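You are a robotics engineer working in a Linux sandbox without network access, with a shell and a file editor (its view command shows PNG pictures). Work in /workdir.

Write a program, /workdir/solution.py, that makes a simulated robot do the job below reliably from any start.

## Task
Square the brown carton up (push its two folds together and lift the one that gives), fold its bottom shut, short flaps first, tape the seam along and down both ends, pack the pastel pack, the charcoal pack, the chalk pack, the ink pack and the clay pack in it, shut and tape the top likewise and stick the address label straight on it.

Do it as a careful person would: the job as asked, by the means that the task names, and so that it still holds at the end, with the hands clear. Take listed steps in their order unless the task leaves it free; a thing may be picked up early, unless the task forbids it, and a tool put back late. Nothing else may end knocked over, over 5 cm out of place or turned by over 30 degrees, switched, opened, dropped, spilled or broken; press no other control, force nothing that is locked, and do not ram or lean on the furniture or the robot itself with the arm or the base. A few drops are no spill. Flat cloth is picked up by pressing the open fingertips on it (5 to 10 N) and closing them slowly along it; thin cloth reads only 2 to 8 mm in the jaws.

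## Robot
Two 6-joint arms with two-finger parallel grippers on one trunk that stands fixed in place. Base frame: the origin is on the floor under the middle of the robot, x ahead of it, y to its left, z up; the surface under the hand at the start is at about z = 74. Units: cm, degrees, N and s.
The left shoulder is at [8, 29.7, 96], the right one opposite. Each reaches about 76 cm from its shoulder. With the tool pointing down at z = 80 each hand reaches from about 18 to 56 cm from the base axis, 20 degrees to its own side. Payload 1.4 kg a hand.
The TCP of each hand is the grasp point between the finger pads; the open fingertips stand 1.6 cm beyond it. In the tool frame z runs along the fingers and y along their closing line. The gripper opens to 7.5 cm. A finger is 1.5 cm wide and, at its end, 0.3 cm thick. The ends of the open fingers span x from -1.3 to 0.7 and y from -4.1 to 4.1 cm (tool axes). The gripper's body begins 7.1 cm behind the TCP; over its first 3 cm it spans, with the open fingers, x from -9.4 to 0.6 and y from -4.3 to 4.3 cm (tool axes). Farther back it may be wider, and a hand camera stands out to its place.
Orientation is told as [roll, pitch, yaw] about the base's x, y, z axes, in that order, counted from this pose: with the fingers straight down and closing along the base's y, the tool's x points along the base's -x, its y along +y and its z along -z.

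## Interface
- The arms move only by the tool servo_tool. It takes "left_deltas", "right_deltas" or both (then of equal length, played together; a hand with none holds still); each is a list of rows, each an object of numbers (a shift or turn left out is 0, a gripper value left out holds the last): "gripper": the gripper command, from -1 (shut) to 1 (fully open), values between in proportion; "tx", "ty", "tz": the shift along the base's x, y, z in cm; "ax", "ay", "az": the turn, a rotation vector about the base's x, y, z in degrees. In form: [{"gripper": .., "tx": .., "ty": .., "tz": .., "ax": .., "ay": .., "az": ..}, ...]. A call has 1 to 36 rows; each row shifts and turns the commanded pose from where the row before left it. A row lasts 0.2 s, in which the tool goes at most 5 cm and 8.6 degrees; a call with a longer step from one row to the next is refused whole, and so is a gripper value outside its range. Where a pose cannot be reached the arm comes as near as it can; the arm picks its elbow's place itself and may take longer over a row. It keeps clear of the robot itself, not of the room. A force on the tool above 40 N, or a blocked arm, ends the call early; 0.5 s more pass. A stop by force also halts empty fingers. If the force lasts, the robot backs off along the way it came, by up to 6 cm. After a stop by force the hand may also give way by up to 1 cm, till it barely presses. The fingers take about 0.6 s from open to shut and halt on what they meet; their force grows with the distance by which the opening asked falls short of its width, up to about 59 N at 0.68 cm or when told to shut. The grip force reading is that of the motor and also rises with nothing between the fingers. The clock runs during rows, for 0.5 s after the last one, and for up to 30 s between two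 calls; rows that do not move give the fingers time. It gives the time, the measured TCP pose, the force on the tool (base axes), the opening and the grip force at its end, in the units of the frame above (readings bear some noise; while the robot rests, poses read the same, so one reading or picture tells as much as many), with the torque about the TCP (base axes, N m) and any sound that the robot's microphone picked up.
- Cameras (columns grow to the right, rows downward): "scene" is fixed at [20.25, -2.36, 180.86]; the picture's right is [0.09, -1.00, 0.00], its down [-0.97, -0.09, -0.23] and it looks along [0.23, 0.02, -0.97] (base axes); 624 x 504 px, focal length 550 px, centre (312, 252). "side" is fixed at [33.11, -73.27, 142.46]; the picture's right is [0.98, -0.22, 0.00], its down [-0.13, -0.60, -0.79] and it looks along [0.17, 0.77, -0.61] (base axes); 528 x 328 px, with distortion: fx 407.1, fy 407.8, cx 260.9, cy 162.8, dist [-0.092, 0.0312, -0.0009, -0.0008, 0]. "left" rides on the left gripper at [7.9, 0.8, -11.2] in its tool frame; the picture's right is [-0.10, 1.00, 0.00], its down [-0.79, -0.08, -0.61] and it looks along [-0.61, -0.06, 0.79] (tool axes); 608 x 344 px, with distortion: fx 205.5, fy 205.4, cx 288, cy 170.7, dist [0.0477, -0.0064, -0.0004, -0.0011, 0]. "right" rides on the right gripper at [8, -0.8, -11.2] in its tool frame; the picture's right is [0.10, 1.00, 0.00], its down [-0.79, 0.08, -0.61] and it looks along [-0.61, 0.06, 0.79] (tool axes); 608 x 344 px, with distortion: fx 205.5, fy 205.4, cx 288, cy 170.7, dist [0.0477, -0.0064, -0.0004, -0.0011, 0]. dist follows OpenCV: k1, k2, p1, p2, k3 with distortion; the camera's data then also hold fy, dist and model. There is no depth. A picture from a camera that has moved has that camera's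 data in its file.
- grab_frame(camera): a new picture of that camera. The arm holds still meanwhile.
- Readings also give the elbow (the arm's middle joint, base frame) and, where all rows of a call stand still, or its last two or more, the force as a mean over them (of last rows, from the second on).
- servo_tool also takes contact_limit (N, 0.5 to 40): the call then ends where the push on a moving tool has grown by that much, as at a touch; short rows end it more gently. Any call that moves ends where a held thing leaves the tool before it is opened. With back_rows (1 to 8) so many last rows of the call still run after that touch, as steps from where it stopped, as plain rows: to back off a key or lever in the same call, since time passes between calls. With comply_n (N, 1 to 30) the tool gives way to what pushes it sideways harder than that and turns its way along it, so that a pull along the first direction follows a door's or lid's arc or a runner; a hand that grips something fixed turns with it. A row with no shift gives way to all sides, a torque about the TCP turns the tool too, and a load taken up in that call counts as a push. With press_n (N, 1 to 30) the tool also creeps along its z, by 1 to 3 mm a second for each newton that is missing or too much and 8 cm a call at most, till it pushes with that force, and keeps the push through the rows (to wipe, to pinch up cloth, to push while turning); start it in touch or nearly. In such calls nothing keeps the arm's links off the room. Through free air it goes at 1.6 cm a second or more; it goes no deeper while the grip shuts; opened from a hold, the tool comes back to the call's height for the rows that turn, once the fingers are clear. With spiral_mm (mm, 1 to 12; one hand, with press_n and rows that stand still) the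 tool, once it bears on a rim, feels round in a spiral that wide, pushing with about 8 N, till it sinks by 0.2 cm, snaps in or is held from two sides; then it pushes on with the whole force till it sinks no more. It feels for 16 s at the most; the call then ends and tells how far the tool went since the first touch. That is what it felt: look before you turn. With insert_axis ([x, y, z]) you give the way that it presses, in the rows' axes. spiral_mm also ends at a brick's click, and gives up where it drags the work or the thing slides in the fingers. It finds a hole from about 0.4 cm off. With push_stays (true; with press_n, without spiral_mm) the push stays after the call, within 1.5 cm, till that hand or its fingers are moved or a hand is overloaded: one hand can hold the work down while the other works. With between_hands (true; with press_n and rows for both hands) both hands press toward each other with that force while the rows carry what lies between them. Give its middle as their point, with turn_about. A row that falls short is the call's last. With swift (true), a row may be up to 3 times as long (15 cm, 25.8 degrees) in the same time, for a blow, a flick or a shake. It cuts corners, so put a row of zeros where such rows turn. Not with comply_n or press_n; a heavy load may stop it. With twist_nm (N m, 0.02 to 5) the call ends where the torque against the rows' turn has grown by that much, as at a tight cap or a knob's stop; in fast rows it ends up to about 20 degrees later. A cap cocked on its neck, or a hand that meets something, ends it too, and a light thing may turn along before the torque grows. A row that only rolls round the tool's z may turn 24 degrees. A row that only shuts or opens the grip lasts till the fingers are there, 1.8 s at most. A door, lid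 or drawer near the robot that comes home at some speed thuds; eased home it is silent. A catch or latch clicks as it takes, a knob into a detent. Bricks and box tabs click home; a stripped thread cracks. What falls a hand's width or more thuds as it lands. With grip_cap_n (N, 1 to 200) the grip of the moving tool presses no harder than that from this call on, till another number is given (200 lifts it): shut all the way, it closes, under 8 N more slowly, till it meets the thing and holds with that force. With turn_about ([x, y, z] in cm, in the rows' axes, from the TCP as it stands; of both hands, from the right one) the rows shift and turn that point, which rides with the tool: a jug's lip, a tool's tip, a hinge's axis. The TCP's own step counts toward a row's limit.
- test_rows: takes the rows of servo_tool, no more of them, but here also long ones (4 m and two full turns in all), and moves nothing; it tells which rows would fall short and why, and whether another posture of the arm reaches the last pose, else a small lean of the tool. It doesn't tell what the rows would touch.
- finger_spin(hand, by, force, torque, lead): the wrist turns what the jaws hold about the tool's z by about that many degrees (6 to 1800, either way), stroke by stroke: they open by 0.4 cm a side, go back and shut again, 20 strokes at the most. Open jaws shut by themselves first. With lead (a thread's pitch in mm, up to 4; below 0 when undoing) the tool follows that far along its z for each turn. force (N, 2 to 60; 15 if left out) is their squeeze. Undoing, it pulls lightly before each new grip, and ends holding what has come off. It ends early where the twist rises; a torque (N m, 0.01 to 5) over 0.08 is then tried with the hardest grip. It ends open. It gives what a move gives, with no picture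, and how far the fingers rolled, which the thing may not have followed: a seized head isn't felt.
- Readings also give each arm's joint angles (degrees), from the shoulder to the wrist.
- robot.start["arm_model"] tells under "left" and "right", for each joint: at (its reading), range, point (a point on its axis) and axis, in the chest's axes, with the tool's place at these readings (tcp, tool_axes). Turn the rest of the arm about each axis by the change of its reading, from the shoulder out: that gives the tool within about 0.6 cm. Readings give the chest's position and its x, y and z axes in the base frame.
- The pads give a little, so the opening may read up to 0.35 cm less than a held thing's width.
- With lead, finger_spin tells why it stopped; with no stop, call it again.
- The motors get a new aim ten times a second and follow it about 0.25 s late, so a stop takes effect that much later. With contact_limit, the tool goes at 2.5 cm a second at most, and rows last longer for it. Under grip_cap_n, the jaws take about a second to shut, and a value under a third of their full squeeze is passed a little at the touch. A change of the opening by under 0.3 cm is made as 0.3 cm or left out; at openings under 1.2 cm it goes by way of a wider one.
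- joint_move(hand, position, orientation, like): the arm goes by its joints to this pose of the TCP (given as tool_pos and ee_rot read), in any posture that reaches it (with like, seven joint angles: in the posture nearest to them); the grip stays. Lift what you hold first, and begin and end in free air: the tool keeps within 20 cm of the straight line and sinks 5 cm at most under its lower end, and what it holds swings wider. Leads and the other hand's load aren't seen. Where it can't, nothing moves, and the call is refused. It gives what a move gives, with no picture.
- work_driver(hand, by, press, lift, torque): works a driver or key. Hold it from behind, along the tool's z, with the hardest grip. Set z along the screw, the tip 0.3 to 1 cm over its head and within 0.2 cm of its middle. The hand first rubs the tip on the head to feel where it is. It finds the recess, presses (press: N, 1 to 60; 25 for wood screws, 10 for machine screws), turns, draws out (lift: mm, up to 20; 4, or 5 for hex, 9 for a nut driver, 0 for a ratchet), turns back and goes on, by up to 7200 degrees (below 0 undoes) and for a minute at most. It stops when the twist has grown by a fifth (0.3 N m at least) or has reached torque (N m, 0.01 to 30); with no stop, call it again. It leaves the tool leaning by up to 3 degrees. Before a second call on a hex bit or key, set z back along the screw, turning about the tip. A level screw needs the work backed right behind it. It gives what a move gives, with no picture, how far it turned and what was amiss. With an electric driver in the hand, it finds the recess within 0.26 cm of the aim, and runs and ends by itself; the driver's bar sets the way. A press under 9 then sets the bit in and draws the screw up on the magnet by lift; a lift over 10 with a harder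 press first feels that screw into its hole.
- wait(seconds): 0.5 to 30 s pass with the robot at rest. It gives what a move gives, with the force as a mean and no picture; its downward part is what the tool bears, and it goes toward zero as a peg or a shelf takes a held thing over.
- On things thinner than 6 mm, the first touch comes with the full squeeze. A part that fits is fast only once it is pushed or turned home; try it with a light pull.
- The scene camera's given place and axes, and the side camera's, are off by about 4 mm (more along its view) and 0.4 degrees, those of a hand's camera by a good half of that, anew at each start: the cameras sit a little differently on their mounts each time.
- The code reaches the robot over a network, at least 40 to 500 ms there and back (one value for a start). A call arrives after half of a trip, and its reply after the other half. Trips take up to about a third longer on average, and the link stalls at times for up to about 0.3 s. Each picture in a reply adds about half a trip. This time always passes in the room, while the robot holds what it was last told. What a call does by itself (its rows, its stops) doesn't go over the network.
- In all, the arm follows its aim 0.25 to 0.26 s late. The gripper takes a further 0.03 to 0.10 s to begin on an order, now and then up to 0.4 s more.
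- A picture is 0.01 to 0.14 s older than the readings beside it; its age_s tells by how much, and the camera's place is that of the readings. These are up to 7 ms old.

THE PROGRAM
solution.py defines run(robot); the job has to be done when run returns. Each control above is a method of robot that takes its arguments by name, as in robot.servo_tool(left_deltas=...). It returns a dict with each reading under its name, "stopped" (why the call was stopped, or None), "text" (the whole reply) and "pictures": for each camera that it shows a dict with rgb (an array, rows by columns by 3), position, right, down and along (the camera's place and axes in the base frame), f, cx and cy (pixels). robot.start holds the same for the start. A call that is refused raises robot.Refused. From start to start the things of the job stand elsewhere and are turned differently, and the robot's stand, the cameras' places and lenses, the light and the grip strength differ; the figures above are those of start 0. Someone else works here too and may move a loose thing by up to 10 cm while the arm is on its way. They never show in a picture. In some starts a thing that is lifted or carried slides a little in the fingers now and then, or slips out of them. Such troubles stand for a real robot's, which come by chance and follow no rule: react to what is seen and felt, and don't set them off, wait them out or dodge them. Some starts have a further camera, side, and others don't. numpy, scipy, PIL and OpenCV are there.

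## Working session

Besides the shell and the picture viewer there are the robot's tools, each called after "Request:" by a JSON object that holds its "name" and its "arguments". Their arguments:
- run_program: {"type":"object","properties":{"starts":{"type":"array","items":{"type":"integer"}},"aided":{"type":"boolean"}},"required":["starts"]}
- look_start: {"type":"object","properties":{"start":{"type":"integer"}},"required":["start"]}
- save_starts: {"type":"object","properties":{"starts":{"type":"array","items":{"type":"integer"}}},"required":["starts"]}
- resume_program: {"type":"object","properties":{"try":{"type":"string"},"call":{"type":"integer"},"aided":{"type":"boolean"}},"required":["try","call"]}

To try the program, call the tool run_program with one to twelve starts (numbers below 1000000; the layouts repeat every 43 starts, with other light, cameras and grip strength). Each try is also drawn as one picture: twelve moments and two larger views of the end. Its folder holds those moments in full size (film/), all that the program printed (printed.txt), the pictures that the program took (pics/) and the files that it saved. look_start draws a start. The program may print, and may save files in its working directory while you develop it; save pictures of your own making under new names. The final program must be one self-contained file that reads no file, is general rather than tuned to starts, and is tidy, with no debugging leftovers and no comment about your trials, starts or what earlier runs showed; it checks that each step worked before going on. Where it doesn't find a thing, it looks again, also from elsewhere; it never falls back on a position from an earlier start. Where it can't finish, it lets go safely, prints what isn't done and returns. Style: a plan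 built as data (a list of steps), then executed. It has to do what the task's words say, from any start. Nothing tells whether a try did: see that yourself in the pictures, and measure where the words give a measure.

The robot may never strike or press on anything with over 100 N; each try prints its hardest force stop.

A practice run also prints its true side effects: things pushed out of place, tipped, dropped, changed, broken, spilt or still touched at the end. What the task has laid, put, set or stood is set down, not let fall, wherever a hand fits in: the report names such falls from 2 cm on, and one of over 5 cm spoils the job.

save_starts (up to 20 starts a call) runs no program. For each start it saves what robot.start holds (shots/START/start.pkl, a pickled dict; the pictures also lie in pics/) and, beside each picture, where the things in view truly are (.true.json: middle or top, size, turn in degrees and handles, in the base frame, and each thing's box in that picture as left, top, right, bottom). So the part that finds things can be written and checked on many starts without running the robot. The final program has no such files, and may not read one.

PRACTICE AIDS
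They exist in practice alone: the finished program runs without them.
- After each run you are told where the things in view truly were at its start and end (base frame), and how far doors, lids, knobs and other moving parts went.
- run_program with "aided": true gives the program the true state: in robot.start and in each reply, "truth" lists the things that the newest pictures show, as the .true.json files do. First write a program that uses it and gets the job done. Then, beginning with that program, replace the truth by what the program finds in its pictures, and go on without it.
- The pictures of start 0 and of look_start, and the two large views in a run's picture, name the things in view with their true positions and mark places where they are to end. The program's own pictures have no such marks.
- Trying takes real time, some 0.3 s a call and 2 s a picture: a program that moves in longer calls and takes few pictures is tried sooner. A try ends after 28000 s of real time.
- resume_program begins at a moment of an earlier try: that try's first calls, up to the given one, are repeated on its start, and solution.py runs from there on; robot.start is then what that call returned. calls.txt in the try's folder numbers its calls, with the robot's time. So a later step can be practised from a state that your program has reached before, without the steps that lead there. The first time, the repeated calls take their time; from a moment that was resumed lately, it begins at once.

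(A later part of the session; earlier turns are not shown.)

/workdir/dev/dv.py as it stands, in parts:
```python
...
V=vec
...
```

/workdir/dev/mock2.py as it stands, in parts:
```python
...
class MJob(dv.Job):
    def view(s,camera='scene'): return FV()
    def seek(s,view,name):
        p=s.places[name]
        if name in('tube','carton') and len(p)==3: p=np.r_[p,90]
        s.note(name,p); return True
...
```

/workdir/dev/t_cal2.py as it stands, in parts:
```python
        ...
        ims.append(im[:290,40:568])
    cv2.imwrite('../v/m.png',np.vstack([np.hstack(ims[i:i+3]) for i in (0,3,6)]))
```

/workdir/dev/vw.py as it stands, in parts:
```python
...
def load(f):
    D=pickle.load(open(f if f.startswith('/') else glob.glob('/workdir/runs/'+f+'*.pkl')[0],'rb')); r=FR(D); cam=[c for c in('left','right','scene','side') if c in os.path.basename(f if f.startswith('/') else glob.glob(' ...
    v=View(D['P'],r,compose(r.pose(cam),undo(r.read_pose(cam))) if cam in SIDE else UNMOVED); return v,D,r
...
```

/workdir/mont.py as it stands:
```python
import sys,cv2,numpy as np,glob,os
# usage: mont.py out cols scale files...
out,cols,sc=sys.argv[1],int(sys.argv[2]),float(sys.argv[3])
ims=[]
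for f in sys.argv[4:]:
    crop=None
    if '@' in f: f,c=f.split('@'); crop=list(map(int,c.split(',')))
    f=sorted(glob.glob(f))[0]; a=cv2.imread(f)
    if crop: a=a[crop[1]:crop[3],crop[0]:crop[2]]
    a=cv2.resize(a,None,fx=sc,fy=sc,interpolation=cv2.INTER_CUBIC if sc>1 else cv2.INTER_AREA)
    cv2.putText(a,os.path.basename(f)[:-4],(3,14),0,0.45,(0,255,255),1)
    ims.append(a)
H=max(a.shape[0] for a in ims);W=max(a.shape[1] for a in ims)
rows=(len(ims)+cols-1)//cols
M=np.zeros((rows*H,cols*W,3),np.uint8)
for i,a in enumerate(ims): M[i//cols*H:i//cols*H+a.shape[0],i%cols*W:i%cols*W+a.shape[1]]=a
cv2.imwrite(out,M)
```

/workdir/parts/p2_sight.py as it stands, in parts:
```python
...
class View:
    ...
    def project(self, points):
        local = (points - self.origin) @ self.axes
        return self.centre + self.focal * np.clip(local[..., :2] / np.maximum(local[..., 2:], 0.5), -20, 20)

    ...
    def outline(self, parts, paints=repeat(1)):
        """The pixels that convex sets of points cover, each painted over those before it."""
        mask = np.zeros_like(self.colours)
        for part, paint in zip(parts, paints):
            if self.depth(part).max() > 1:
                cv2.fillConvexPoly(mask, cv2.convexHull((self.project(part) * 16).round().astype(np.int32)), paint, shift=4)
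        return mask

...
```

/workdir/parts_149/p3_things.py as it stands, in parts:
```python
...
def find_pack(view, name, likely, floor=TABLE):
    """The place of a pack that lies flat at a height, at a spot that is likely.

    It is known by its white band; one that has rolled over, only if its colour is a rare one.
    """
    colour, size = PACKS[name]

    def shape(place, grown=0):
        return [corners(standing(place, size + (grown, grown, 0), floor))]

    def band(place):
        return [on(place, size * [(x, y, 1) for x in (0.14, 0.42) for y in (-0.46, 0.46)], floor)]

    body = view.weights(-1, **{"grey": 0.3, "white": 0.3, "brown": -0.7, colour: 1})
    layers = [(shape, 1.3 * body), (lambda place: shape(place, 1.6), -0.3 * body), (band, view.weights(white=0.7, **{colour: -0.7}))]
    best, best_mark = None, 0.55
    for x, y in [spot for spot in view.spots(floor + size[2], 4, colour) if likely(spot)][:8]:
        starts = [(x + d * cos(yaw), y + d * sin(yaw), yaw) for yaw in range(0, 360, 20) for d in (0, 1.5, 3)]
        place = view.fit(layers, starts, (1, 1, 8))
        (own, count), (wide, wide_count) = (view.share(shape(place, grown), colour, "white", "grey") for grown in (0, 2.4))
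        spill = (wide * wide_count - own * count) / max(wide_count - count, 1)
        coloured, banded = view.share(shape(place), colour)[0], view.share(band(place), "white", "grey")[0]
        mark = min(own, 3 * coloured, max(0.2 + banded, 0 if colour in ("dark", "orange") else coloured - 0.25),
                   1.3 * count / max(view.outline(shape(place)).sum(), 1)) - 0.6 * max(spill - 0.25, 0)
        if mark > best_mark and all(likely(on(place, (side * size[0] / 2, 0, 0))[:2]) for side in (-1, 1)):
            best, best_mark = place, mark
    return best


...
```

```bash
cd /workdir && bash dev/lg.sh 150_start105 5 7 | cut -c1-220 | head -60; cat parts/p5_square.py
```

```text
--- 150_start105
===== 5 make room at the carton's left fold
===== 6 square the carton up
[53 t107] seek flat [40. -2.4 89.7] err [-0.5 -0.4 -0.3]
[53 t107] flat goal [40. -2.4 89.7] [40. -2.4 89.7] [0. 0.] [0. 0.] 
[56 t114] seek flat [40. -2.3 89.7] err [-0.5 -0.3 -0.3]
[58 t120] touch 0 0.0 [[40.6 17.7 74.1], [40. -22.3 74. ]] [-1.5 1.4 3.3] [0.6 -0.2 6.1] 
[60 t124] height 0.1 
[64 t132] gaps 17 [37. 37.2 37.1 37. 35.6] 
[69 t140] seek flat [40.9 -2.9 89.4] err [-0.2 -0.6 0.4]
[73 t147] straddled 0.1 
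[75 t151] height 0.3 
[78 t158] gaps 14 [36.7 35.9 35.8 35.6] 
[79 t159] opening 50 [-0.3 -1.8 0.1] [0. 0.5 -0.1] 
[80 t161] opening 65 [-0.5 -2.5 -0.2] [0. 1.3 0.1] 
[81 t163] opening 74 [-0.4 -1.5 -0.4] [0. 1.7 0.4] 
[82 t164] opening 82 [-0. -0.3 0.1] [0. 1.8 0.3] 
[83 t165] opening 88 [0.2 0.3 0.4] [0. 1.7 0. ] 
 !! [87] stopped in row 9 (left hand): the force on the tool passed its limit at 40 N (the readings are from after the 
[87] l t175.0 p[40.8 -2.9 92.8] e[0.4 -15.1 -2.7] r[18. -3. -1.] m40 F[-1.5 0.1 0.9] w3.49
[87] r t175.0 p[11.6 -47.5 99.1] e[0.6 -0.5 0.1] r[-1. -1. 0.] m9 F[-0.4 -0.3 0.5] w0.0
TROUBLE [87] Failed square:254 > set_creases:224 > line:281 > follow:278 > play:238
Could not square the carton up: the move was stopped: stopped in row 9 (left hand): the force on the tool passed its limit at 40 N (the readings are f
[91 t183] rejoin left [0.3 -0.7 -0.1] [-0.7 0.4 1.2] 
===== 6 square the carton up
[93 t184] seek tube None 
[94 t184] seek flat None 
[95 t184] seek flat None 
[96 t184] seek flat None 
[98 t191] seek flat None 
[100 t194] seek flat [41.4 -4.5 91.4] err [0.2 -12.3 1.4]
[100 t194] flat goal [41.4 -4.5 91.4] [41.4 -4.5 91.4] [0. 0.] [0. 0.] 
[101 t198] rejoin right [0. 0. 0.] [-0. 0. -0.] 
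[104 t202] seek flat [46.9 4.8 -1.2] err [5.7 -3. 88.8]
TROUBLE [104] Failed square:247 > reach_folds:92 > travel:352 > route:27 > route:322
Could not square the carton up: the left arm cannot reach [68. 5. 82.]
[107 t207] rejoin left [-0.4 -0.2 -1. ] [0.5 1.7 0. ] 
[109 t212] rejoin right [-0.2 -0.1 -1. ] [-0.2 1.5 -0.1] 
===== 6 square the carton up
[112 t216] seek tube [38.5 -4.5 104.2 73.6] 
===== 7 stand it bottom up


# ---------------------------------------------------------------- squaring the carton and standing it up

JAWS, PITCH = 3.5, 15
SHUT_TIP, OUTER_TIP = vec(-0.3, 0, 1.6), vec(-0.3, JAWS / 2, 1.6)
FOLDING_YAW, TAPING_YAW = 105, 153


def fold_axes(hand, yaw, lean, pitch=0):
    """Tool axes for a fold. A hand that would lean towards the robot is pitched forward, to spare its wrist."""
    pitch = max(pitch, max(88 - yaw, 0) * max(lean - 30, 0) / 22)
    return turn(Z, yaw - 90) @ turn(X, -lean * SIDE[hand]) @ turn(Y, -pitch) @ DOWN


def notch(angle):
    """Where a corner of this angle lies between the half open fingers."""
    return vec(-0.3, 0, 1.6 - JAWS / 2 * cos(angle / 2) / sin(angle / 2))


def beside_folds(place, aside, up):
    along, across = axes(place)
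    middle = at_height(place, TABLE + up) + aside * across
    return {hand: placing(SHUT_TIP, middle + 20 * side * along, fold_axes(hand, place[2], 32 * (side > 0))) for hand, side in SIDE.items()}


def fold_room(job, place, *ignore):
    """How cramped the hands are at the folds of the flat carton, and how far from their middle that is least."""
    def cramp(aside):
        rooms = [job.room(hand, [pose, shifted(pose, 4 * Z)], 0, ("table", "carton", *ignore))
                 for hand, pose in beside_folds(place, aside, 0).items()]
        return sum(max(15 - joints, 0) / 3 + 3 * max(1.6 - gap, 0) for joints, gap in rooms) + 0.3 * abs(aside), aside

    return min(cramp(aside) for aside in (-3, -1.5, 0, 1.5, 3))


def cheapest(options, cost, further):
    """The option with the least sum of two costs; the further one is slow, and worked out only where it can matter."""
    best, least = None, np.inf
    for value, option in sorted(((cost(option), option) for option in options), key=lambda item: item[0]):
        if value < least and (total := value + further(option)) < least:
            best, least = option, total
    return best


def choose_flat_place(job, *ignore):
    """The place where the flat carton lies clear of the other things, with room for the hands at both its folds."""
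    def cost(place):
        outline = np.vstack([footprint(place, (37.5, wide)) for wide in (12, 25)])
        return (0.15 * norm((place - job.places["flat"]) * (1, 1, 0.3)) + 0.1 * norm((place - (job.work[0], 0, 90)) * (1, 0.7, 0.5))
                + max(0, job.front + 11 - place[0]) + 3 * max(0, 1.5 - job.gap(outline, "carton", "body", *ignore, *PACKS))
                + max(0, -min(block_distance(job.solids[name], outline).min() for name in PACKS)))

    places = [job.places["flat"]] + [vec(x, y, yaw) for x in range(34, 48, 2) for y in range(-9, 6, 2) for yaw in (84, 91, 98)]
    return cheapest(places, cost, lambda place: fold_room(job, place, *ignore)[0])


def slide_flat(job):
    """Slides the flat carton under two fingertips, where its folds are hard to get at."""
    def tips(place, up=0):
        points = {hand: on(place, (11 * side, aside, 1.2 + up), TABLE) for hand, side in SIDE.items()}
        return {hand: placing(TIP, point, leaning(heading(point - arm_base(hand)), 18)) for hand, point in points.items()}

    def press(place, push):
        job.follow({hand: [pushing(hand, pose, TIP, push - 5 * Z)] for hand, pose in tips(place).items()}, speed=1, hold=1)

    for _ in range(3):
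        place = job.find("flat")
        goal, aside = choose_flat_place(job), np.clip(place[0] - 39, -6, 7)
        dbg(job, "flat goal", place, goal, vec(*fold_room(job, place)), vec(*fold_room(job, goal)))
        if fold_room(job, place)[0] < fold_room(job, goal)[0] + 1.2 and astray(place, goal) < 2:
            return
        for hand, pose in tips(place, 4).items():
            job.travel(hand, pose, width=0, hold=1)
        if not job.moved("flat"):
            job.follow({hand: [pose] for hand, pose in tips(place).items()}, speed=1)
            press(place, 0 * Z)
            press(goal, 2 * unit(at_height(goal - place, 0) + 1e-6 * X))
            job.follow({hand: [job.pose(hand), shifted(job.pose(hand), 5 * Z)] for hand in SIDE}, speed=1.5)
            job.note("flat", goal)
            job.park(*SIDE)
            view = job.view()
            for name in PACKS:
                job.seek(view, name)


def reach_folds(job):
    """Sets the shut fingertips on the table beside the two folds. Tells how far from their middle they are."""
    for _ in range(3):
        aside = fold_room(job, job.places["flat"])[1]
        for hand, pose in beside_folds(job.places["flat"], aside, 7).items():
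            job.travel(hand, pose, width=0, hold=1)
        if not job.moved("flat"):
            break
    for up, speed in ((2, 1.2), (-0.6, 0.3)):
        job.follow({hand: [shifted(pose, job.aim[hand][0] - job.pose(hand)[0])]
                    for hand, pose in beside_folds(job.places["flat"], aside, up).items()}, speed, hold=1)
    dbg(job, "touch", aside, fold_room(job, job.places["flat"])[0], [job.spot(hand, SHUT_TIP) for hand in SIDE], job.force("left"), job.force("right"))
    if max(job.spot(hand, SHUT_TIP)[2] for hand in SIDE) > TABLE + 1.5:
        raise Failed("a fingertip found no room beside its fold")
    return aside


class Folds:
    """Pushes the flat carton's folds together between a fingertip of each hand."""

    def __init__(self, job, spot):
        self.job, self.spots, self.yaw = job, {"left": spot, "right": SHUT_TIP}, job.places["flat"][2]
        self.along = axes(job.places["flat"])[0]
        self.left = self.tip("left")
        self.right = at_height(self.left - 37.4 * self.along, self.tip("right")[2] + 0.1)

    def tip(self, hand):
        return self.job.spot(hand, self.spots[hand])

    def squeeze(self, force, lean, tilt=0, down=0):
        """Pushes with the left fold lifted to a tilt, and tells how far apart the fingertips are."""
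        left = self.left - 37 * (1 - cos(tilt)) * self.along + 37 * sin(tilt) * Z
        push = force * unit(self.right - left)
        self.job.follow({"left": [bearing("left", self.spots["left"], left, fold_axes("left", self.yaw, lean), push - down * Z)],
                         "right": [self.pusher(-push)]}, speed=1, spin=3, hold=1)
        return norm(self.tip("left") - self.tip("right"))

    def pusher(self, force):
        return bearing("right", SHUT_TIP, self.right, fold_axes("right", self.yaw, 0), force - Z)

    def buckle(self, lean, down):
        """Pushes ever harder while lifting the left fold. Tells whether it gave."""
        self.job.line("right", self.pusher(3 * self.along), speed=1, hold=1)
        gaps = [self.squeeze(7, lean, down=down)]
        dbg(self.job, "height", self.tip("left")[2] - self.left[2])
        self.left, self.right = self.tip("left"), self.tip("right")
        for force in range(8, 27, 3):
            gaps.append(self.squeeze(force, lean + 25, 18))
            if gaps[-1] < max(gaps) - 1:
                break
        dbg(self.job, "gaps", force, vec(*gaps), "truth")
        return 1 < max(gaps) - gaps[-1] < 3.5 and gaps[-1] < 37

    def lay_down(self, lean):
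        self.squeeze(5, lean + 25, 18)
        self.left, self.right = self.left - 2 * self.along, self.right - 2 * self.along
        self.squeeze(4, lean, 1)
        self.left, self.right = self.left + 1.2 * self.along + 0.3 * Z, self.right - 0.8 * self.along
        self.squeeze(0, lean, 1)


def raise_tip(job, height):
    level = job.pose("left")[0][2] + height
    for _ in range(10):
        if level - job.pose("left")[0][2] > 0.07:
            job.shift("left", Z * min(level - job.pose("left")[0][2] + 0.15, 0.5), hold=1)


def loosen(job, height):
    """Makes the creases give for the first time: a fingertip at this height has to meet the left fold at its very hinge."""
    raise_tip(job, height)
    folds = Folds(job, SHUT_TIP)
    gave = folds.buckle(32, 0 if height else 2)
    folds.lay_down(32)
    return gave


def straddle_fold(job, floor):
    """Brings the left hand's half open fingers over the left fold, the outer one just over the table."""
    tip = job.spot("left", SHUT_TIP)
    job.shift("left", 3 * Z)
    if job.seek(job.view(), "flat"):
        along = axes(job.places["flat"])[0]
        tip += (on(job.places["flat"], (20, 0, 0)) - tip) @ along * along
    over, down = (placing(OUTER_TIP, at_height(tip, floor + up), fold_axes("left", job.places["flat"][2], 15)) for up in (3, 0.2))
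    job.line("left", over, width=JAWS, hold=2)
    job.line("left", shifted(down, job.aim["left"][0] - job.pose("left")[0]), speed=0.5, hold=1)
    job.settle("left", down[0], 0.15)
    dbg(job, "straddled", job.spot("left", OUTER_TIP)[2] - floor, "truth")


def wall_way(yaw, angle):
    return cos(angle) * axes((0, 0, yaw))[0] + sin(angle) * Z


def lying_spot(job):
    return vec(min(job.work[0], job.front + 22.5), job.work[1], TABLE)


def on_corner(foot, yaw, angle, seat, push=None):
    """The left hand's aim with the lifted fold between its fingers, and its force; the right fold is at the foot."""
    corner = foot + 15.3 * wall_way(yaw, 0) + 22.2 * wall_way(yaw, angle)
    force = min(12, 0.15 * norm(foot - corner) / sin(angle)) * unit(foot - corner) if push is None else push * wall_way(yaw, angle + 90)
    force, share = force - seat * wall_way(yaw, angle), min(1, (angle - 35) / 45)
    rotation = fold_axes("left", yaw, min(60, 90 - angle / 2), PITCH * share)
    return bearing("left", (1 - share) * OUTER_TIP + share * notch(angle), corner, rotation, force), force


def open_up(job, aside):
    """Opens the buckled carton while sliding it to the work place. Tells where its right fold then is."""
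    start, first = at_height(job.spot("right", SHUT_TIP), TABLE + 0.6), job.places["flat"][2]
    end = lying_spot(job) + vec(aside, -4, 0.6)
    lag, lead = 0 * Z, 0 * Z
    for angle, share, lean, up, seat, push in ((50, 0.2, 4, 0.2, 1, None), (65, 0.55, 15, 0.5, 1, None), (74, 0.8, 23, 0.8, 1, None),
                                               (82, 1, 28, 1, 1, None), (88, 1, 30, 1, 3, 1.5)):
        foot, yaw = start + share * (end - start), first + share * (90 - first)
        aim, force = on_corner(foot + 0.7 * lag * (1, 1, 0), yaw, angle, seat, push)
        pusher = bearing("right", SHUT_TIP, foot + up * Z + lead, fold_axes("right", yaw, lean),
                         (0.7 - force @ wall_way(yaw, 0)) * wall_way(yaw, 0) - 0.7 * Z)
        job.follow({"left": [aim], "right": [pusher]}, speed=1.5, spin=3)
        lag = job.spot("right", SHUT_TIP) - foot - up * Z
        lead = np.clip(lead - lag * (0, 0.3, 0.7), (0, -1, -0.3), (0, 2.5, 1))
        dbg(job, "opening", angle, lag, lead, "truth")
    foot = at_height(job.spot("right", SHUT_TIP), TABLE + 0.5)
    job.line("left", on_corner(foot, 90, 88, 3, 1.5)[0], speed=1.5)
    job.shift("right", 5 * Z - 6 * Y, speed=2)
    job.solids["carton"] = standing((foot[0] - aside, foot[1] + HALF_SHORT, 90), (16.5, 25, 22.8))
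    job.park("right")
    return foot


def set_creases(job, foot):
    """Pushes the carton past square and onto a long side, and holds it there till its creases have set. It springs back to square."""
    def on_top(aside, z, angle, force):
        return bearing("left", OUTER_TIP, at_height(foot - aside * Y, z), fold_axes("left", 90, 5 + angle / 2, PITCH), -force * Z)

    job.places["tube"] = vec(lying_spot(job)[0], foot[1] - 3, 90)
    job.line("left", *[on_corner(foot, 90, angle, 3, 1.5)[0] for angle in (105, 120, 132)], speed=2, spin=4)
    dbg(job, "leant", job.spot("left", notch(132)) - foot, "truth")
    for aside in (0, 2, 3.5, 4.5, 5, 6, 7, 8, 9):
        job.line("left", on_top(aside, job.spot("left", OUTER_TIP)[2] - 0.5, 45, 6), speed=1.2, spin=4, hold=1)
        dbg(job, "tipping", aside, job.spot("left", OUTER_TIP) - foot, job.force("left"))
        if job.spot("left", OUTER_TIP)[2] < TABLE + 12:
            break
    job.wait(20)
    tip = job.spot("left", OUTER_TIP)
    dbg(job, "bent", tip - foot, "truth")
    rising = [on_top(10.7 + (foot[1] - tip[1] - 10.7) * cos(angle) / cos(45), max(foot[2] + 15.3 * sin(angle), tip[2]), angle, force)
              for angle, force in ((60, 2), (75, 0), (90, 0))]
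    job.line("left", *rising, shifted(rising[-1], 5 * Z), speed=1.5, hold=2)
    job.note("tube", vec(lying_spot(job)[0], tip[1], 90))
    if tip[2] < TABLE + 9:
        raise Failed("the carton got away while its creases were bent")


def square(job):
    if "tube" in job.places and job.seek(job.view(), "tube"):
        return
    for height in (0, 0.3, 0.45):
        slide_flat(job)
        aside = reach_folds(job)
        floor = job.spot("left", SHUT_TIP)[2]
        job.loosened = job.loosened or loosen(job, height)
        if job.loosened:
            straddle_fold(job, floor)
            folds = Folds(job, OUTER_TIP)
            if folds.buckle(15, 0):
                set_creases(job, open_up(job, aside))
                job.find("tube")
                return
            folds.lay_down(15)
            job.loosened = False
        job.follow({hand: [shifted(job.aim[hand], 7 * Z)] for hand in SIDE})
    raise Failed("neither fold gave")


def flap_pinch(centre, yaw, tipped, lead, depth):
    """The pose that holds the upper flap of the lying carton when that is tipped up by an angle."""
    body = turn(Z, yaw - 90) @ turn(Y, tipped)
    flap = body @ turn(Y, lead)
    return placing(TIP, centre + body @ vec(-4.7, 2.5, 7.5) - (FLAP - depth) * flap[:, 0], flap @ turn(Z, -48) @ frame(X, Y))


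def stand_up(job):
    """Takes the carton by a bottom flap and stands it on its top flaps."""
    def entering(depth, lead, up):
        point, rotation = flap_pinch(centre, yaw, 0, 0, depth)
        return placing(TIP, point + rotation @ TIP + up * Z, turn(axes(place)[0], lead) @ rotation)

    job.park("right")
    if "carton" in job.places and not job.seek(job.view(), "tube"):
        job.find("carton")
        return
    for _ in range(3):
        place = job.places["tube"]
        centre, yaw = at_height(place, TABLE + HALF_SHORT + 0.1) + 2 * HALF_SHORT * cos(place[3]) * axes(place)[0], place[2]
        job.travel("left", entering(-3, 25, 2), width=OPEN, hold=1)
        if not job.moved("tube", 2):
            break
    for depth in (3.6, 2.6):
        job.line("left", entering(depth, 20, 0.7), speed=1.5, hold=1)
        job.grip("left", 0, grip_cap_n=200)
        dbg(job, "pinched", job.width("left"), "truth")
        if 0.1 < job.width("left") < 1:
            break
        job.grip("left", OPEN)
    else:
        job.line("left", entering(-3, 25, 2), speed=1.5)
        raise Failed("the fingers missed the flap")
    job.places["carton"], path = vec(*job.work, FOLDING_YAW), []
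    for tipped in range(10, 91, 8):
        share = np.interp(tipped, (16, 70), (0, 1))
        at = at_height(centre + share * (at_height(job.work, 0) - centre), TABLE + 2.5 + 12.5 * sin(tipped) + HALF_SHORT * cos(tipped))
        path.append(flap_pinch(at, yaw + share * (FOLDING_YAW - yaw), tipped, np.interp(tipped, (10, 45, 90), (15, 5, 10)), depth))
    job.line("left", *path, speed=2.5, spin=5, hold=2)
    dbg(job, "hung", "truth")
    stood = at_height(job.work, 86.4)
    job.line("left", flap_pinch(stood + 0.2 * Z, FOLDING_YAW, 90, 4, depth), flap_pinch(stood, FOLDING_YAW, 90, 0, depth),
             speed=1, spin=3, hold=1)
    job.grip("left", 3.75)
    job.line("left", flap_pinch(stood, FOLDING_YAW, 90, 0, -2.5), speed=2, hold=1)
    job.note("carton", job.places["carton"])
    job.find("carton")
```

```bash
cd /workdir && sed -n '84,90p' runs/150_start105/calls.txt | cut -c1-400; cat runs/148_start120/printed.txt | cut -c1-400; grep -n -i "stop" runs/148_start120/calls.txt | cut -c1-300 | head; grep -l "set_creases" runs/1*/log.txt | while read f; do echo $f $(grep -B4 "TROUBLE.*set_creases" $f | grep -E "!!|TROUBLE" | cut -c1-110 | tr '\n' ' '); done | tail -20; grep -h " leant " runs/1[3-5]*/log.txt | wc -l
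```

```text
84 166.5 s servo_tool
85 168.1 s servo_tool
86 172.0 s servo_tool
87 175.0 s servo_tool
88 176.1 s servo_tool
89 177.9 s servo_tool
90 179.8 s servo_tool
Could not square the carton up: the move was stopped: stopped in row 3 (left hand): the force on the tool passed its limit at 40 N (the readings are from after the stop); the commanded pose is now the measured one
The carton is packed, taped and labelled.
runs/118_start2/log.txt TROUBLE [107] Failed square:180 > set_creases:168
runs/123_start13/log.txt TROUBLE [112] Failed square:243 > set_creases:228
runs/123_start22/log.txt !! [107] stopped in row 6 (left hand): the force on the tool passed its limit at 59 N (the readings are fro TROUBLE [107] Failed square:243 > set_creases:221 > line:244 > follow:241 > play:216
runs/123_start7/log.txt !! [98] stopped in row 6 (left hand): the force on the tool passed its limit at 68 N (the readings are from TROUBLE [98] Failed square:243 > set_creases:221 > line:244 > follow:241 > play:216
runs/124_start30/log.txt !! [129] stopped in row 5 (left hand): the held thing left the tool; the commanded pose is now the measured TROUBLE [129] Failed square:249 > set_creases:219 > line:259 > follow:256 > play:232
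runs/150_start105/log.txt !! [87] stopped in row 9 (left hand): the force on the tool passed its limit at 40 N (the readings are from TROUBLE [87] Failed square:254 > set_creases:224 > line:281 > follow:278 > play:238
73
```

```bash
cd /workdir && grep -nE "charcoal|=====.*(pack|room)" runs/150_start121/log.txt | cut -c1-150 | head -70
```

```text
6:[3 t5] seek charcoal None 
10:[4 t5] seek charcoal None 
11:[5 t5] seek charcoal [28.7 34.9 -1.9] err [-0.3 -0.1  1.1]
40:===== 5 make room at the carton's left fold
47:[87 t177] seek charcoal None 
250:===== 16 pack the pastel pack
265:===== 17 pack the charcoal pack
267:[391 t729] seek charcoal None 
268:[394 t744] seek charcoal None 
269:[395 t744] seek charcoal [ 24.5 -10.9 119.6] err [ -4.5 -45.9 -57.4]
271:[397 t761] seek near charcoal None 
272:[399 t764] seek charcoal None 
273:[400 t764] seek charcoal None 
274:[401 t764] seek charcoal [ 24.9 -15.3 248. ] err [ -4.1 -50.3  71. ]
275:[404 t777] seek near charcoal None 
276:[406 t780] seek charcoal None 
277:[407 t780] seek charcoal None 
278:[408 t780] seek charcoal [ 24.9 -15.2 246.6] err [ -4.1 -50.2  69.6]
279:[412 t795] drag charcoal [ 24.9 -15.3  68. ] [-0.2 27.3  0. ] 10.0 [ -8.1  -7.7 -92.1] 
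284:Could not pack the charcoal pack: the move was stopped: stopped in row 3 (left hand): the force on the tool passed its limit at 40 N (the readings
286:===== 17 pack the charcoal pack
288:[419 t802] seek charcoal None 
289:[420 t802] seek charcoal None 
290:[421 t802] seek charcoal [ 24.7 -15.  249.8] err [ -4.3 -50.   72.8]
291:[423 t814] seek near charcoal None 
292:[425 t817] seek charcoal None 
293:[426 t817] seek charcoal None 
294:[427 t817] seek charcoal [ 24.8 -15.1 249.7] err [ -4.2 -50.1  72.7]
295:[430 t831] drag charcoal [ 24.7 -15.  249.8] [ 0. 29.  0.] 10.0 [ -8.1  -7.7 -92.1] 
296:[432 t835] dragged charcoal [ 24.  -13.3  76.7] 
297:[433 t835] seek near charcoal None 
298:[435 t838] seek charcoal None 
299:[436 t838] seek charcoal None 
300:[437 t838] seek charcoal [ 24.8 -15.  249.9] err [ -4.2 -50.   72.9]
301:[440 t849] seek near charcoal None 
302:[442 t853] seek charcoal None 
303:[443 t853] seek charcoal None 
304:[444 t853] seek charcoal [ 24.8 -15.1 249.9] err [ -4.2 -50.1  72.9]
305:[448 t868] drag charcoal [ 24.8 -15.  249.9] [ 0. 29.  0.] 10.0 [ -8.1  -7.7 -92.1] 
306:[457 t881] dragged charcoal [23.  13.5 78.6] 
307:[458 t881] seek near charcoal None 
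308:[460 t883] seek charcoal None 
309:[461 t883] seek charcoal None 
310:[462 t883] seek charcoal [ 24.8 -15.2 248.3] err [ -4.2 -50.2  71.3]
311:[465 t897] seek near charcoal None 
312:[467 t900] seek charcoal None 
313:[468 t900] seek charcoal None 
314:[469 t900] seek charcoal [ 24.8 -15.1 248.7] err [ -4.2 -50.1  71.7]
315:[473 t914] drag charcoal [ 24.8 -15.2 248.3] [ 0.  29.2  0. ] 10.0 [ -8.1  -7.7 -92.2] 
316:[475 t918] dragged charcoal [ 23.7 -13.5  76.7] 
317:[476 t918] seek near charcoal None 
318:[478 t921] seek charcoal None 
319:[479 t921] seek charcoal None 
320:[480 t921] seek charcoal [ 24.7 -15.  249.9] err [ -4.3 -50.   72.9]
321:[483 t934] seek near charcoal None 
322:[485 t937] seek charcoal None 
323:[486 t937] seek charcoal None 
324:[487 t937] seek charcoal [ 24.8 -15.1 247.5] err [ -4.2 -50.1  70.5]
325:[491 t951] drag charcoal [ 24.7 -15.  249.9] [ 0.1 29.   0. ] 10.0 [ -8.1  -7.7 -92.2] 
326:[500 t964] dragged charcoal [22.9 13.3 78.3] 
327:[501 t964] seek near charcoal None 
328:[503 t966] seek charcoal None 
329:[504 t966] seek charcoal None 
330:[505 t966] seek charcoal [ 24.7 -15.  248.8] err [ -4.3 -50.   71.8]
331:[508 t979] seek near charcoal None 
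332:[510 t983] seek charcoal None 
333:[511 t983] seek charcoal None 
334:[512 t983] seek charcoal [ 24.7 -15.  249.8] err [ -4.3 -50.   72.8]
335:[516 t995] drag charcoal [ 24.7 -15.  248.8] [ 0.1 29.   0. ] 10.0 [ -8.1  -7.7 -92.2] 
336:[518 t999] dragged charcoal [ 23.9 -13.5  76.4] 
```

```bash
cd /workdir && sed -n '/^def pushing/,/^class Rig/p;/    def play/,/    def route/p' parts/p1_motion.py; grep -n "STIFF\|^def " parts/p1_motion.py
```

```text
def pushing(hand, pose, spot, force):
    """The aim with which the soft joints bring a spot of the tool to bear with this force at this pose."""
    q = inverse(hand, *pose)[0]
    point, rotation, _ = forward(hand, q + np.vstack([np.zeros(6), 0.01 * np.eye(6)]))
    spots = point + rotation @ spot
    torque = (spots[1:] - spots[0]) @ force / np.radians(0.01)
    return forward(hand, np.clip(q + np.degrees(torque / JOINT_STIFFNESS), JOINT_LOW + 1, JOINT_HIGH - 1))[:2]


def bearing(hand, spot, point, rotation, force):
    """The aim with which a spot of the tool bears on a point with this force."""
    return pushing(hand, placing(spot, point, rotation), spot, force)


def hand_balls(width):
    """Balls (x, y, z, radius) in tool axes that fill the gripper and its camera."""
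    finger = [(-0.3, 0.2, 1.0, 0.6), (-0.6, 0.3, -0.8, 1.0), (-2.2, 0.3, -1.0, 0.7), (-0.8, 0.7, -3.2, 1.3),
              (-3.8, 0.5, -3.4, 1.2), (-1.0, 0.9, -5.8, 1.5), (-4.0, 0.8, -5.8, 1.5), (-6.6, 0.6, -6.0, 1.3)]
    balls = [(x, s * (y + width / 2), z, r) for x, y, z, r in finger for s in (-1, 1)]
    balls += [(x, y, -8.8, 1.8) for x in (-1.2, -4.4, -7.6) for y in (-3, 0, 3)]
    balls += [(-4.4, 0, -12.5, 3.3), (1.5, 0, -12, 1.0), (4.5, 0, -12, 1.0), (8.5, 0, -12.2, 2.0)]
    return np.array(balls)


def arm_balls(hand, q, balls):
    """Centres (..., n, 3) and radii (n) of the balls of a whole arm."""
    point, rotation, (shoulder, elbow, wrist, root) = forward(hand, q)
    motor = root + 5.2 * np.cross(unit(root - wrist), unit(np.cross(Z, wrist - arm_base(hand))))
    links = [elbow + f * (wrist - elbow) for f in (0, 0.25, 0.5, 0.75, 1)] + [root, motor, (shoulder + elbow) / 2]
    tool = point[..., None, :] + balls[:, :3] @ np.swapaxes(rotation, -1, -2)
    return np.concatenate([np.stack(links, -2), tool], -2), np.r_[5, 4, 3.6, 3.6, 4, 4, 3.4, 4.5, balls[:, 3]]


def block(centre, half, rotation=np.eye(3)):
    return vec(*centre), rotation, vec(*half)


def block_distance(solid, points):
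    centre, rotation, half = solid
    d = np.abs((points - centre) @ rotation) - half
    return norm(np.maximum(d, 0)) + np.minimum(d.max(-1), 0)


BODY = {"body plate": block((-4, 0, 82.5), (20.5, 45, 3.7)), "body mast": block((-4.4, 0, 130), (2.5, 2.5, 45)),
        **{f"body {hand}": block(arm_base(hand) - 4 * Z, (5, 4.5, 7.2)) for hand in SIDE}}


def body_gap(hand, q, balls):
    """The least gap between an arm and the robot's body, or between its hand and its own upper arm."""
    centres, radii = arm_balls(hand, q, balls)
    shoulder, elbow = (point[..., None, :] for point in forward(hand, q)[2][:2])
    tool = centres[..., -len(balls):, :] - shoulder
    share = np.clip((tool * (elbow - shoulder)).sum(-1, keepdims=True) / UPPER_ARM ** 2, 0, 1)
    gaps = [block_distance(solid, centres) - radii for solid in BODY.values()]
    return np.concatenate(gaps + [norm(tool - share * (elbow - shoulder)) - balls[:, 3] - 3.3], -1).min(-1)


def part_way(a, b, share):
    return a[0] + share * (b[0] - a[0]), Rotation.from_rotvec(share * turn_between(a[1], b[1]), degrees=True).as_matrix() @ a[1]


def paced(hand, way):
    """A pose for each row of a way through four sets of joint angles, slower at its ends."""
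    f = np.linspace(0, 3, 241)
    q = np.array([np.interp(f, range(4), joint) for joint in way.T]).T
    points, rotations, _ = forward(hand, q)
    spins = Rotation.from_matrix(rotations[1:] @ np.swapaxes(rotations[:-1], 1, 2)).magnitude()
    rows = np.max([norm(np.diff(points, axis=0)) / 4.6, np.degrees(spins) / 8, np.abs(np.diff(q, axis=0)).max(1) / 10], 0)
    rows = np.r_[0, np.cumsum(rows * np.interp(f[1:], (0, 0.3, 2.6, 3), (1.6, 1, 1, 1.8)) + 1e-6)]
    marks = np.interp(np.linspace(0, rows[-1], int(rows[-1]) + 2)[1:], rows, f)
    return list(zip(*forward(hand, np.array([np.interp(marks, range(4), joint) for joint in way.T]).T)[:2]))


class Rig:
    def play(self, paths, widths=None, hold=0, may_stop=False, **options):
        """Runs the hands through lists of poses, a row each. Where they may stop, it tells why they did.

        A hand goes on where it grazes the edge of its reach, and where a thing that it only pushed leaves its open fingers.
        """
        count, done, lost = max(len(path) for path in paths.values()) + hold, 0, 0
        paths = {hand: path + path[-1:] * (count - len(path)) for hand, path in paths.items()}
        while done < count:
            parts = {hand: self.rows(hand, path[done:done + 36]) for hand, path in paths.items()}
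            for hand, width in (widths or {}).items():
                parts[hand][0][0]["gripper"] = float(np.clip(2 * width / OPEN - 1, -1, 1))
            reply = self.call("servo_tool", **{hand + "_deltas": rows for hand, (rows, _) in parts.items()}, **options)
            short = re.search(r"(left|right) hand out of reach.*?row (\d+):.*?short by ([\d.]+) cm and ([\d.]+)", reply["text"])
            played, stop = int(short[2]) if short else min(36, count - done), reply["stopped"]
            done += played
            for hand, (_, asked) in parts.items():
                self.aim[hand], self.asked[hand] = paths[hand][done - 1], asked[played]
            if stop:
                self.take_up()
            elif short:
                hand, lost = short[1], lost + float(short[3]) + float(short[4]) / 5 + 0.2
                self.adrift.add(hand)
                if lost > 3 or "other arm" in short[0]:
                    stop, self.asked[hand] = OUT_OF_REACH, parts[hand][1][played - 1]
                    self.aim[hand] = self.corrected(hand, self.asked[hand])
            if stop:
                gone = re.search(r"row (\d+) \((left|right) hand\): the held thing left", stop)
                if gone and not self.held[gone[2]] and self.width(gone[2]) > 1:
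                    done -= max(played - int(gone[1]), 1)
                elif may_stop:
                    return stop
                else:
                    raise Failed(f"the move was stopped: {stop}")
        return None

    def take_up(self):
        """Goes on from where the hands are read to be, as the robot does after a stop."""
        for hand in SIDE:
            self.aim[hand], self.asked[hand] = self.pose(hand), self.read_pose(hand)
            self.adrift.add(hand)

    def strayed(self, hand):
        """Whether a hand is farther from what it was asked than its load explains."""
        (point, rotation), asked = self.read_pose(hand), self.asked[hand]
        return max(norm(point - asked[0]), norm(turn_between(rotation, asked[1])) / 2.5) > (11 if self.held[hand] == "gun" else 3.8)

    def in_free_air(self, hand):
        return self.clearance(hand, inverse(hand, *stacked([self.aim[hand], self.pose(hand)]))[0]).min() > 2

    def rejoin(self, hand):
        """Gives a hand that was stopped, has fallen short or has strayed a known command again, if it is in free air."""
        if (hand in self.adrift or self.strayed(hand)) and self.in_free_air(hand):
            pose = self.read_pose(hand) if self.strayed(hand) else self.asked[hand]
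            dbg(self, "STRAYED" if self.strayed(hand) else "rejoin", hand, self.read_pose(hand)[0] - self.asked[hand][0], turn_between(self.asked[hand][1], self.read_pose(hand)[1]))
            with suppress(self.robot.Refused):
                self.call("joint_move", hand=hand, position=pose[0].tolist(), like=self.reading[hand + "_joint angles"],
                          orientation=Rotation.from_matrix(pose[1] @ DOWN).as_euler("xyz", degrees=True).tolist())
                self.aim[hand], self.asked[hand] = self.corrected(hand, pose), pose
                self.adrift.discard(hand)

    def follow(self, ways, speed=3.0, spin=7.0, **options):
        """Moves the hands together on straight lines through lists of poses."""
        paths = {hand: [self.aim[hand]] for hand in ways}
        for goals in zip(*ways.values()):
            count = 1
            for hand, goal in zip(ways, goals):
                last = paths[hand][-1]
                joints = np.abs(inverse(hand, *goal)[0] - inverse(hand, *last)[0]).max()
                count = max(count, norm(goal[0] - last[0]) / speed, norm(turn_between(last[1], goal[1])) / spin, joints / 9)
            for hand, goal in zip(ways, goals):
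                last = paths[hand][-1]
                paths[hand] += [part_way(last, goal, share) for share in np.linspace(0, 1, int(count + 1.9999))[1:]]
        return self.play({hand: path[1:] for hand, path in paths.items()}, **options)

    def line(self, hand, *poses, width=None, **options):
        return self.follow({hand: poses}, widths=None if width is None else {hand: width}, **options)

    def shift(self, hand, by, **options):
        return self.line(hand, shifted(self.aim[hand], by), **options)

    def grip(self, hand, width, **options):
        if self.line(hand, self.aim[hand], width=width, hold=3, may_stop=True, **options):
            self.wait(0.5)

    def settle(self, hand, point, within=0.2, tries=2):
        """Takes out what friction and load leave between the tool and a point."""
        for _ in range(tries):
            error = point - self.pose(hand)[0]
            if norm(error) > within:
                self.shift(hand, np.clip(error, -3, 3), hold=1, may_stop=True)

    def gaps(self, hand, q, width=None, ignore=(), other=True):
        """The gaps between an arm, with its load, and each of the solids, the robot's body and the other arm."""
        balls = np.vstack([hand_balls(self.width(hand) if width is None else width), self.load[hand]])
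        centres, radii = arm_balls(hand, q, balls)
        if self.held[hand] == "gun":
            load = slice(-len(self.load[hand]), None)
            centres, radii = np.concatenate([centres, centres[..., load, :] - GUN_SAG * Z], -2), np.r_[radii, radii[load]]
        gaps = [(block_distance(solid, centres) - radii).min(-1) for name, solid in self.solids.items()
                if not name.startswith(ignore)]
        gaps.append(body_gap(hand, told(hand, *forward(hand, q)[:2], self.errors[hand]), balls[:len(hand_balls(0))]) - 0.7)
        if other:
            far = "right" if hand == "left" else "left"
            balls = np.vstack([hand_balls(self.width(far)), self.load[far]])
            others, sizes = arm_balls(far, inverse(far, *self.pose(far))[0], balls)
            squares = (centres ** 2).sum(-1)[..., None] + (others ** 2).sum(-1) - 2 * centres @ others.T
            gaps.append((np.sqrt(np.maximum(squares, 0)) - radii[:, None] - sizes).min((-1, -2)) - 3.5)
        return np.array(gaps)

    def clearance(self, *arm, **options):
        return self.gaps(*arm, **options).min(0)

    def route(self, hand, goal, width):
6:JOINT_STIFFNESS = vec(80, 80, 80, 10, 10, 10) * 100
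10:def arm_base(hand):
14:def forward(hand, q):
32:def inverse(hand, point, rotation):
54:def stacked(poses):
58:def truly(hand, q, errors):
63:def told(hand, points, rotations, errors):
68:def commands(hand, poses, errors):
77:def pushing(hand, pose, spot, force):
83:    return forward(hand, np.clip(q + np.degrees(torque / JOINT_STIFFNESS), JOINT_LOW + 1, JOINT_HIGH - 1))[:2]
86:def bearing(hand, spot, point, rotation, force):
91:def hand_balls(width):
101:def arm_balls(hand, q, balls):
110:def block(centre, half, rotation=np.eye(3)):
114:def block_distance(solid, points):
124:def body_gap(hand, q, balls):
134:def part_way(a, b, share):
138:def paced(hand, way):
```

```bash
cd /workdir && ls runs/150_start121/*s17*.png | head -8; grep -n "charcoal" runs/150_start121/log.txt | tail -14 | cut -c1-150; python3 mont.py v/m.png 3 1.0 $(ls runs/150_start121/*s17*.png | sed -n '3,5p;8p') $(ls runs/150_start121/*s00*.png | sed -n '1p;3p')
```

```text
runs/150_start121/p083_s17_scene.png
runs/150_start121/p084_s17_scene.png
runs/150_start121/p085_s17_scene.png
runs/150_start121/p086_s17_side.png
runs/150_start121/p087_s17_left.png
runs/150_start121/p088_s17_scene.png
runs/150_start121/p089_s17_scene.png
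runs/150_start121/p090_s17_side.png
490:[789 t1555] seek charcoal None 
491:[790 t1555] seek charcoal None 
492:[791 t1555] seek charcoal [ 24.8 -15.  248.9] err [ -4.2 -50.   71.9]
493:[795 t1569] drag charcoal [ 24.8 -14.8 249. ] [ 2.  30.8  0. ] 30.0 [-24.1 -23.2 -89.9] 
494:[797 t1573] dragged charcoal [ 23.9 -11.3  77.2] 
495:[798 t1573] seek near charcoal None 
496:[800 t1576] seek charcoal None 
497:[801 t1576] seek charcoal [28.7 35.  -2. ] err [-0.3 -0.   1. ]
498:[804 t1590] seek near charcoal [28.4 35.1 -2.2] err [-0.6  0.1  0.8]
500:[808 t1598] seized charcoal 3.9 0 
504:[815 t1610] entry charcoal [ 0.1 -0.6 -0. ] 
505:[816 t1613] lowered charcoal [ 0.7 -0.5  0.7] [ 0.5 -0.4  0.2] 
506:[818 t1616] stowed charcoal 1.1 [ 1.4 -1.6  4.1] 
508:[824 t1624] berth charcoal [-1.1 -3. ] 
```

View /workdir/v/m.png

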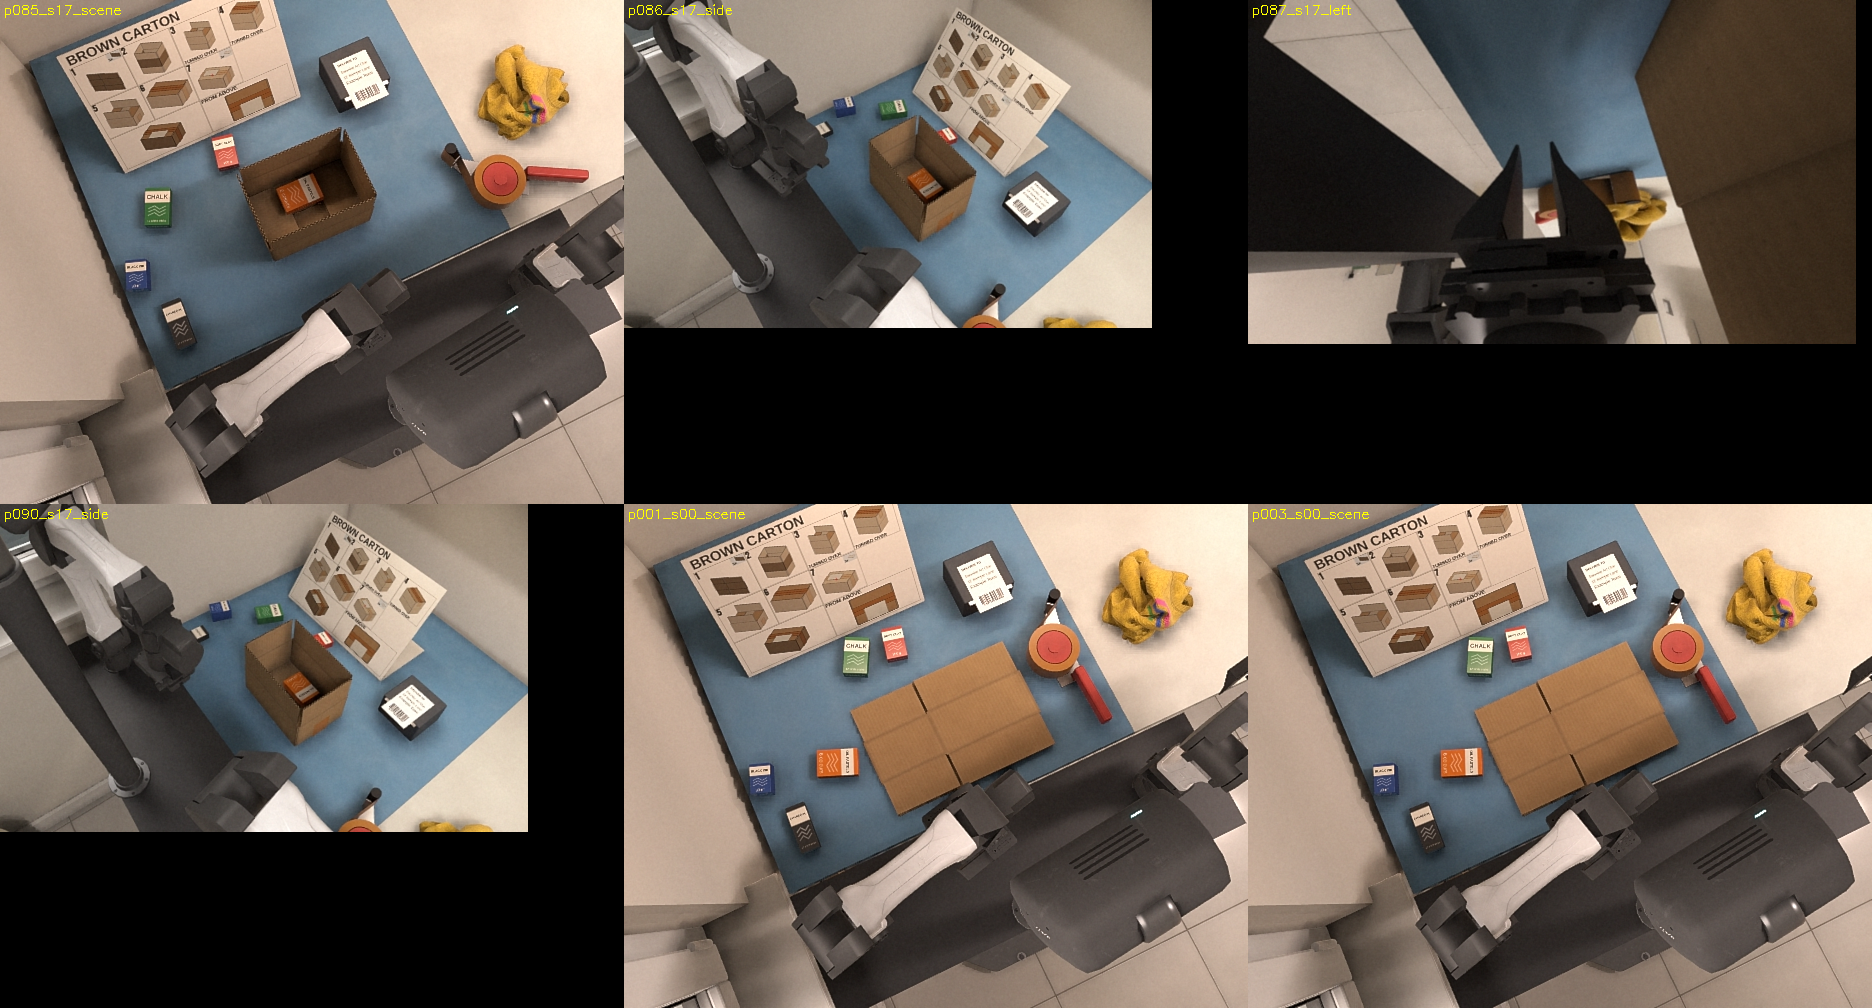

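```bash
cd /workdir/dev && export OMP_NUM_THREADS=1 && cat vw.py | head -40; cat > t2.py <<'E'
from dv import *
import dv, vw, inspect
src=inspect.getsource(find_pack).replace("        if mark > best_mark","        print(place.round(1),'own %.2f col %.2f band %.2f vis %.2f spill %.2f mark %.2f'%(own,coloured,banded,count/max(view.outline(shape(place)).sum(),1),spill,mark))\n        if mark > best_mark")
exec(src,dv.__dict__)
g,_=pickle.load(open('/workdir/runs/150_start121/ck_16.pkl','rb'))
PAL=np.array([(80,140,200),(150,150,150),(150,100,50),(255,140,0),(255,255,0),(255,0,0),(0,200,0),(0,0,255),(30,30,30),(255,255,255),(255,0,255)],np.uint8)
ims=[]
for k in ('p085','p086','p001'):
    v=vw.load('150_start121/'+k); v=v[0] if isinstance(v,tuple) else v
    print(k,g.seek(v,'charcoal'))
    c=v.project(V(29,35,76) if k!='p086' else V(25,-13,76)).astype(int)
    sl=np.s_[c[1]-45:c[1]+45,c[0]-45:c[0]+45]
    ims.append(np.vstack([v.rgb[sl],PAL[v.colours][sl]]))
cv2.imwrite('../v/m.png',cv2.resize(np.hstack(ims)[:,:,::-1],None,fx=4,fy=4,interpolation=cv2.INTER_NEAREST))
E
python3 t2.py
```

```text
"""views of saved pictures"""
from dv import *
import dv
class FR(Rig):
    def __init__(s,D): s.reading=D['r']; s.errors=D['errors']; s.load=dict.fromkeys(SIDE,NO_LOAD)
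def load(f):
    D=pickle.load(open(f if f.startswith('/') else glob.glob('/workdir/runs/'+f+'*.pkl')[0],'rb')); r=FR(D); cam=[c for c in('left','right','scene','side') if c in os.path.basename(f if f.startswith('/') else glob.glob('/workdir/runs/'+f+'*.pkl')[0]).split('_')[-1]][0]
    v=View(D['P'],r,compose(r.pose(cam),undo(r.read_pose(cam))) if cam in SIDE else UNMOVED); return v,D,r
def tc(D):
    T={t['name']:t for t in D['truth']}; g=type('G',(),{'truth':T}); c,yaw,sh,fl=true_carton(g,T); return V(*c[:2],yaw,sh) if c is not None else None
[ 37.2  45.1 178.2] own 1.00 col 0.26 band 0.87 vis 1.00 spill 0.65 mark 0.53
[ 37.2  45.1 179.2] own 1.00 col 0.26 band 0.85 vis 1.00 spill 0.65 mark 0.53
[36.6 45.1 -0.4] own 1.00 col 0.25 band 0.87 vis 1.00 spill 0.66 mark 0.52
[ 65.5  45.2 179. ] own 1.00 col 0.24 band 0.87 vis 1.00 spill 0.64 mark 0.48
[ 59.2  45.2 180.1] own 1.00 col 0.24 band 0.87 vis 1.00 spill 0.65 mark 0.48
[ 55.   45.2 179. ] own 1.00 col 0.25 band 0.85 vis 1.00 spill 0.64 mark 0.51
[ 47.8  45.1 180.2] own 1.00 col 0.26 band 0.81 vis 1.00 spill 0.66 mark 0.54
[ 32.9  45.1 179.7] own 1.00 col 0.25 band 0.87 vis 1.00 spill 0.65 mark 0.50
[389 t729] seek charcoal None 
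p085 False
[ 24.5 -10.9 119.6] own 0.93 col 0.48 band 0.85 vis 0.56 spill 0.29 mark 0.70
[389 t729] seek charcoal [ 24.5 -10.9 119.6] err [ -4.5 -45.9 -57.4]
p086 True
[ 36.3  45.1 178.4] own 1.00 col 0.25 band 0.87 vis 1.00 spill 0.66 mark 0.52
[67.3 48.1 86.2] own 1.00 col 0.11 band 1.00 vis 1.00 spill 0.79 mark 0.00
[60.8 48.2 89.1] own 1.00 col 0.11 band 1.00 vis 1.00 spill 0.80 mark -0.00
[ 54.6  45.2 179.9] own 1.00 col 0.25 band 0.85 vis 1.00 spill 0.64 mark 0.51
[52.5 48.1 88.5] own 1.00 col 0.11 band 1.00 vis 1.00 spill 0.80 mark 0.00
[44.  47.9 93.1] own 1.00 col 0.12 band 1.00 vis 1.00 spill 0.80 mark 0.04
[ 32.2  45.1 179.4] own 1.00 col 0.24 band 0.89 vis 1.00 spill 0.66 mark 0.48
[35.2 45.1 -0.3] own 1.00 col 0.25 band 0.86 vis 1.00 spill 0.65 mark 0.51
[389 t729] seek charcoal None 
p001 False
```

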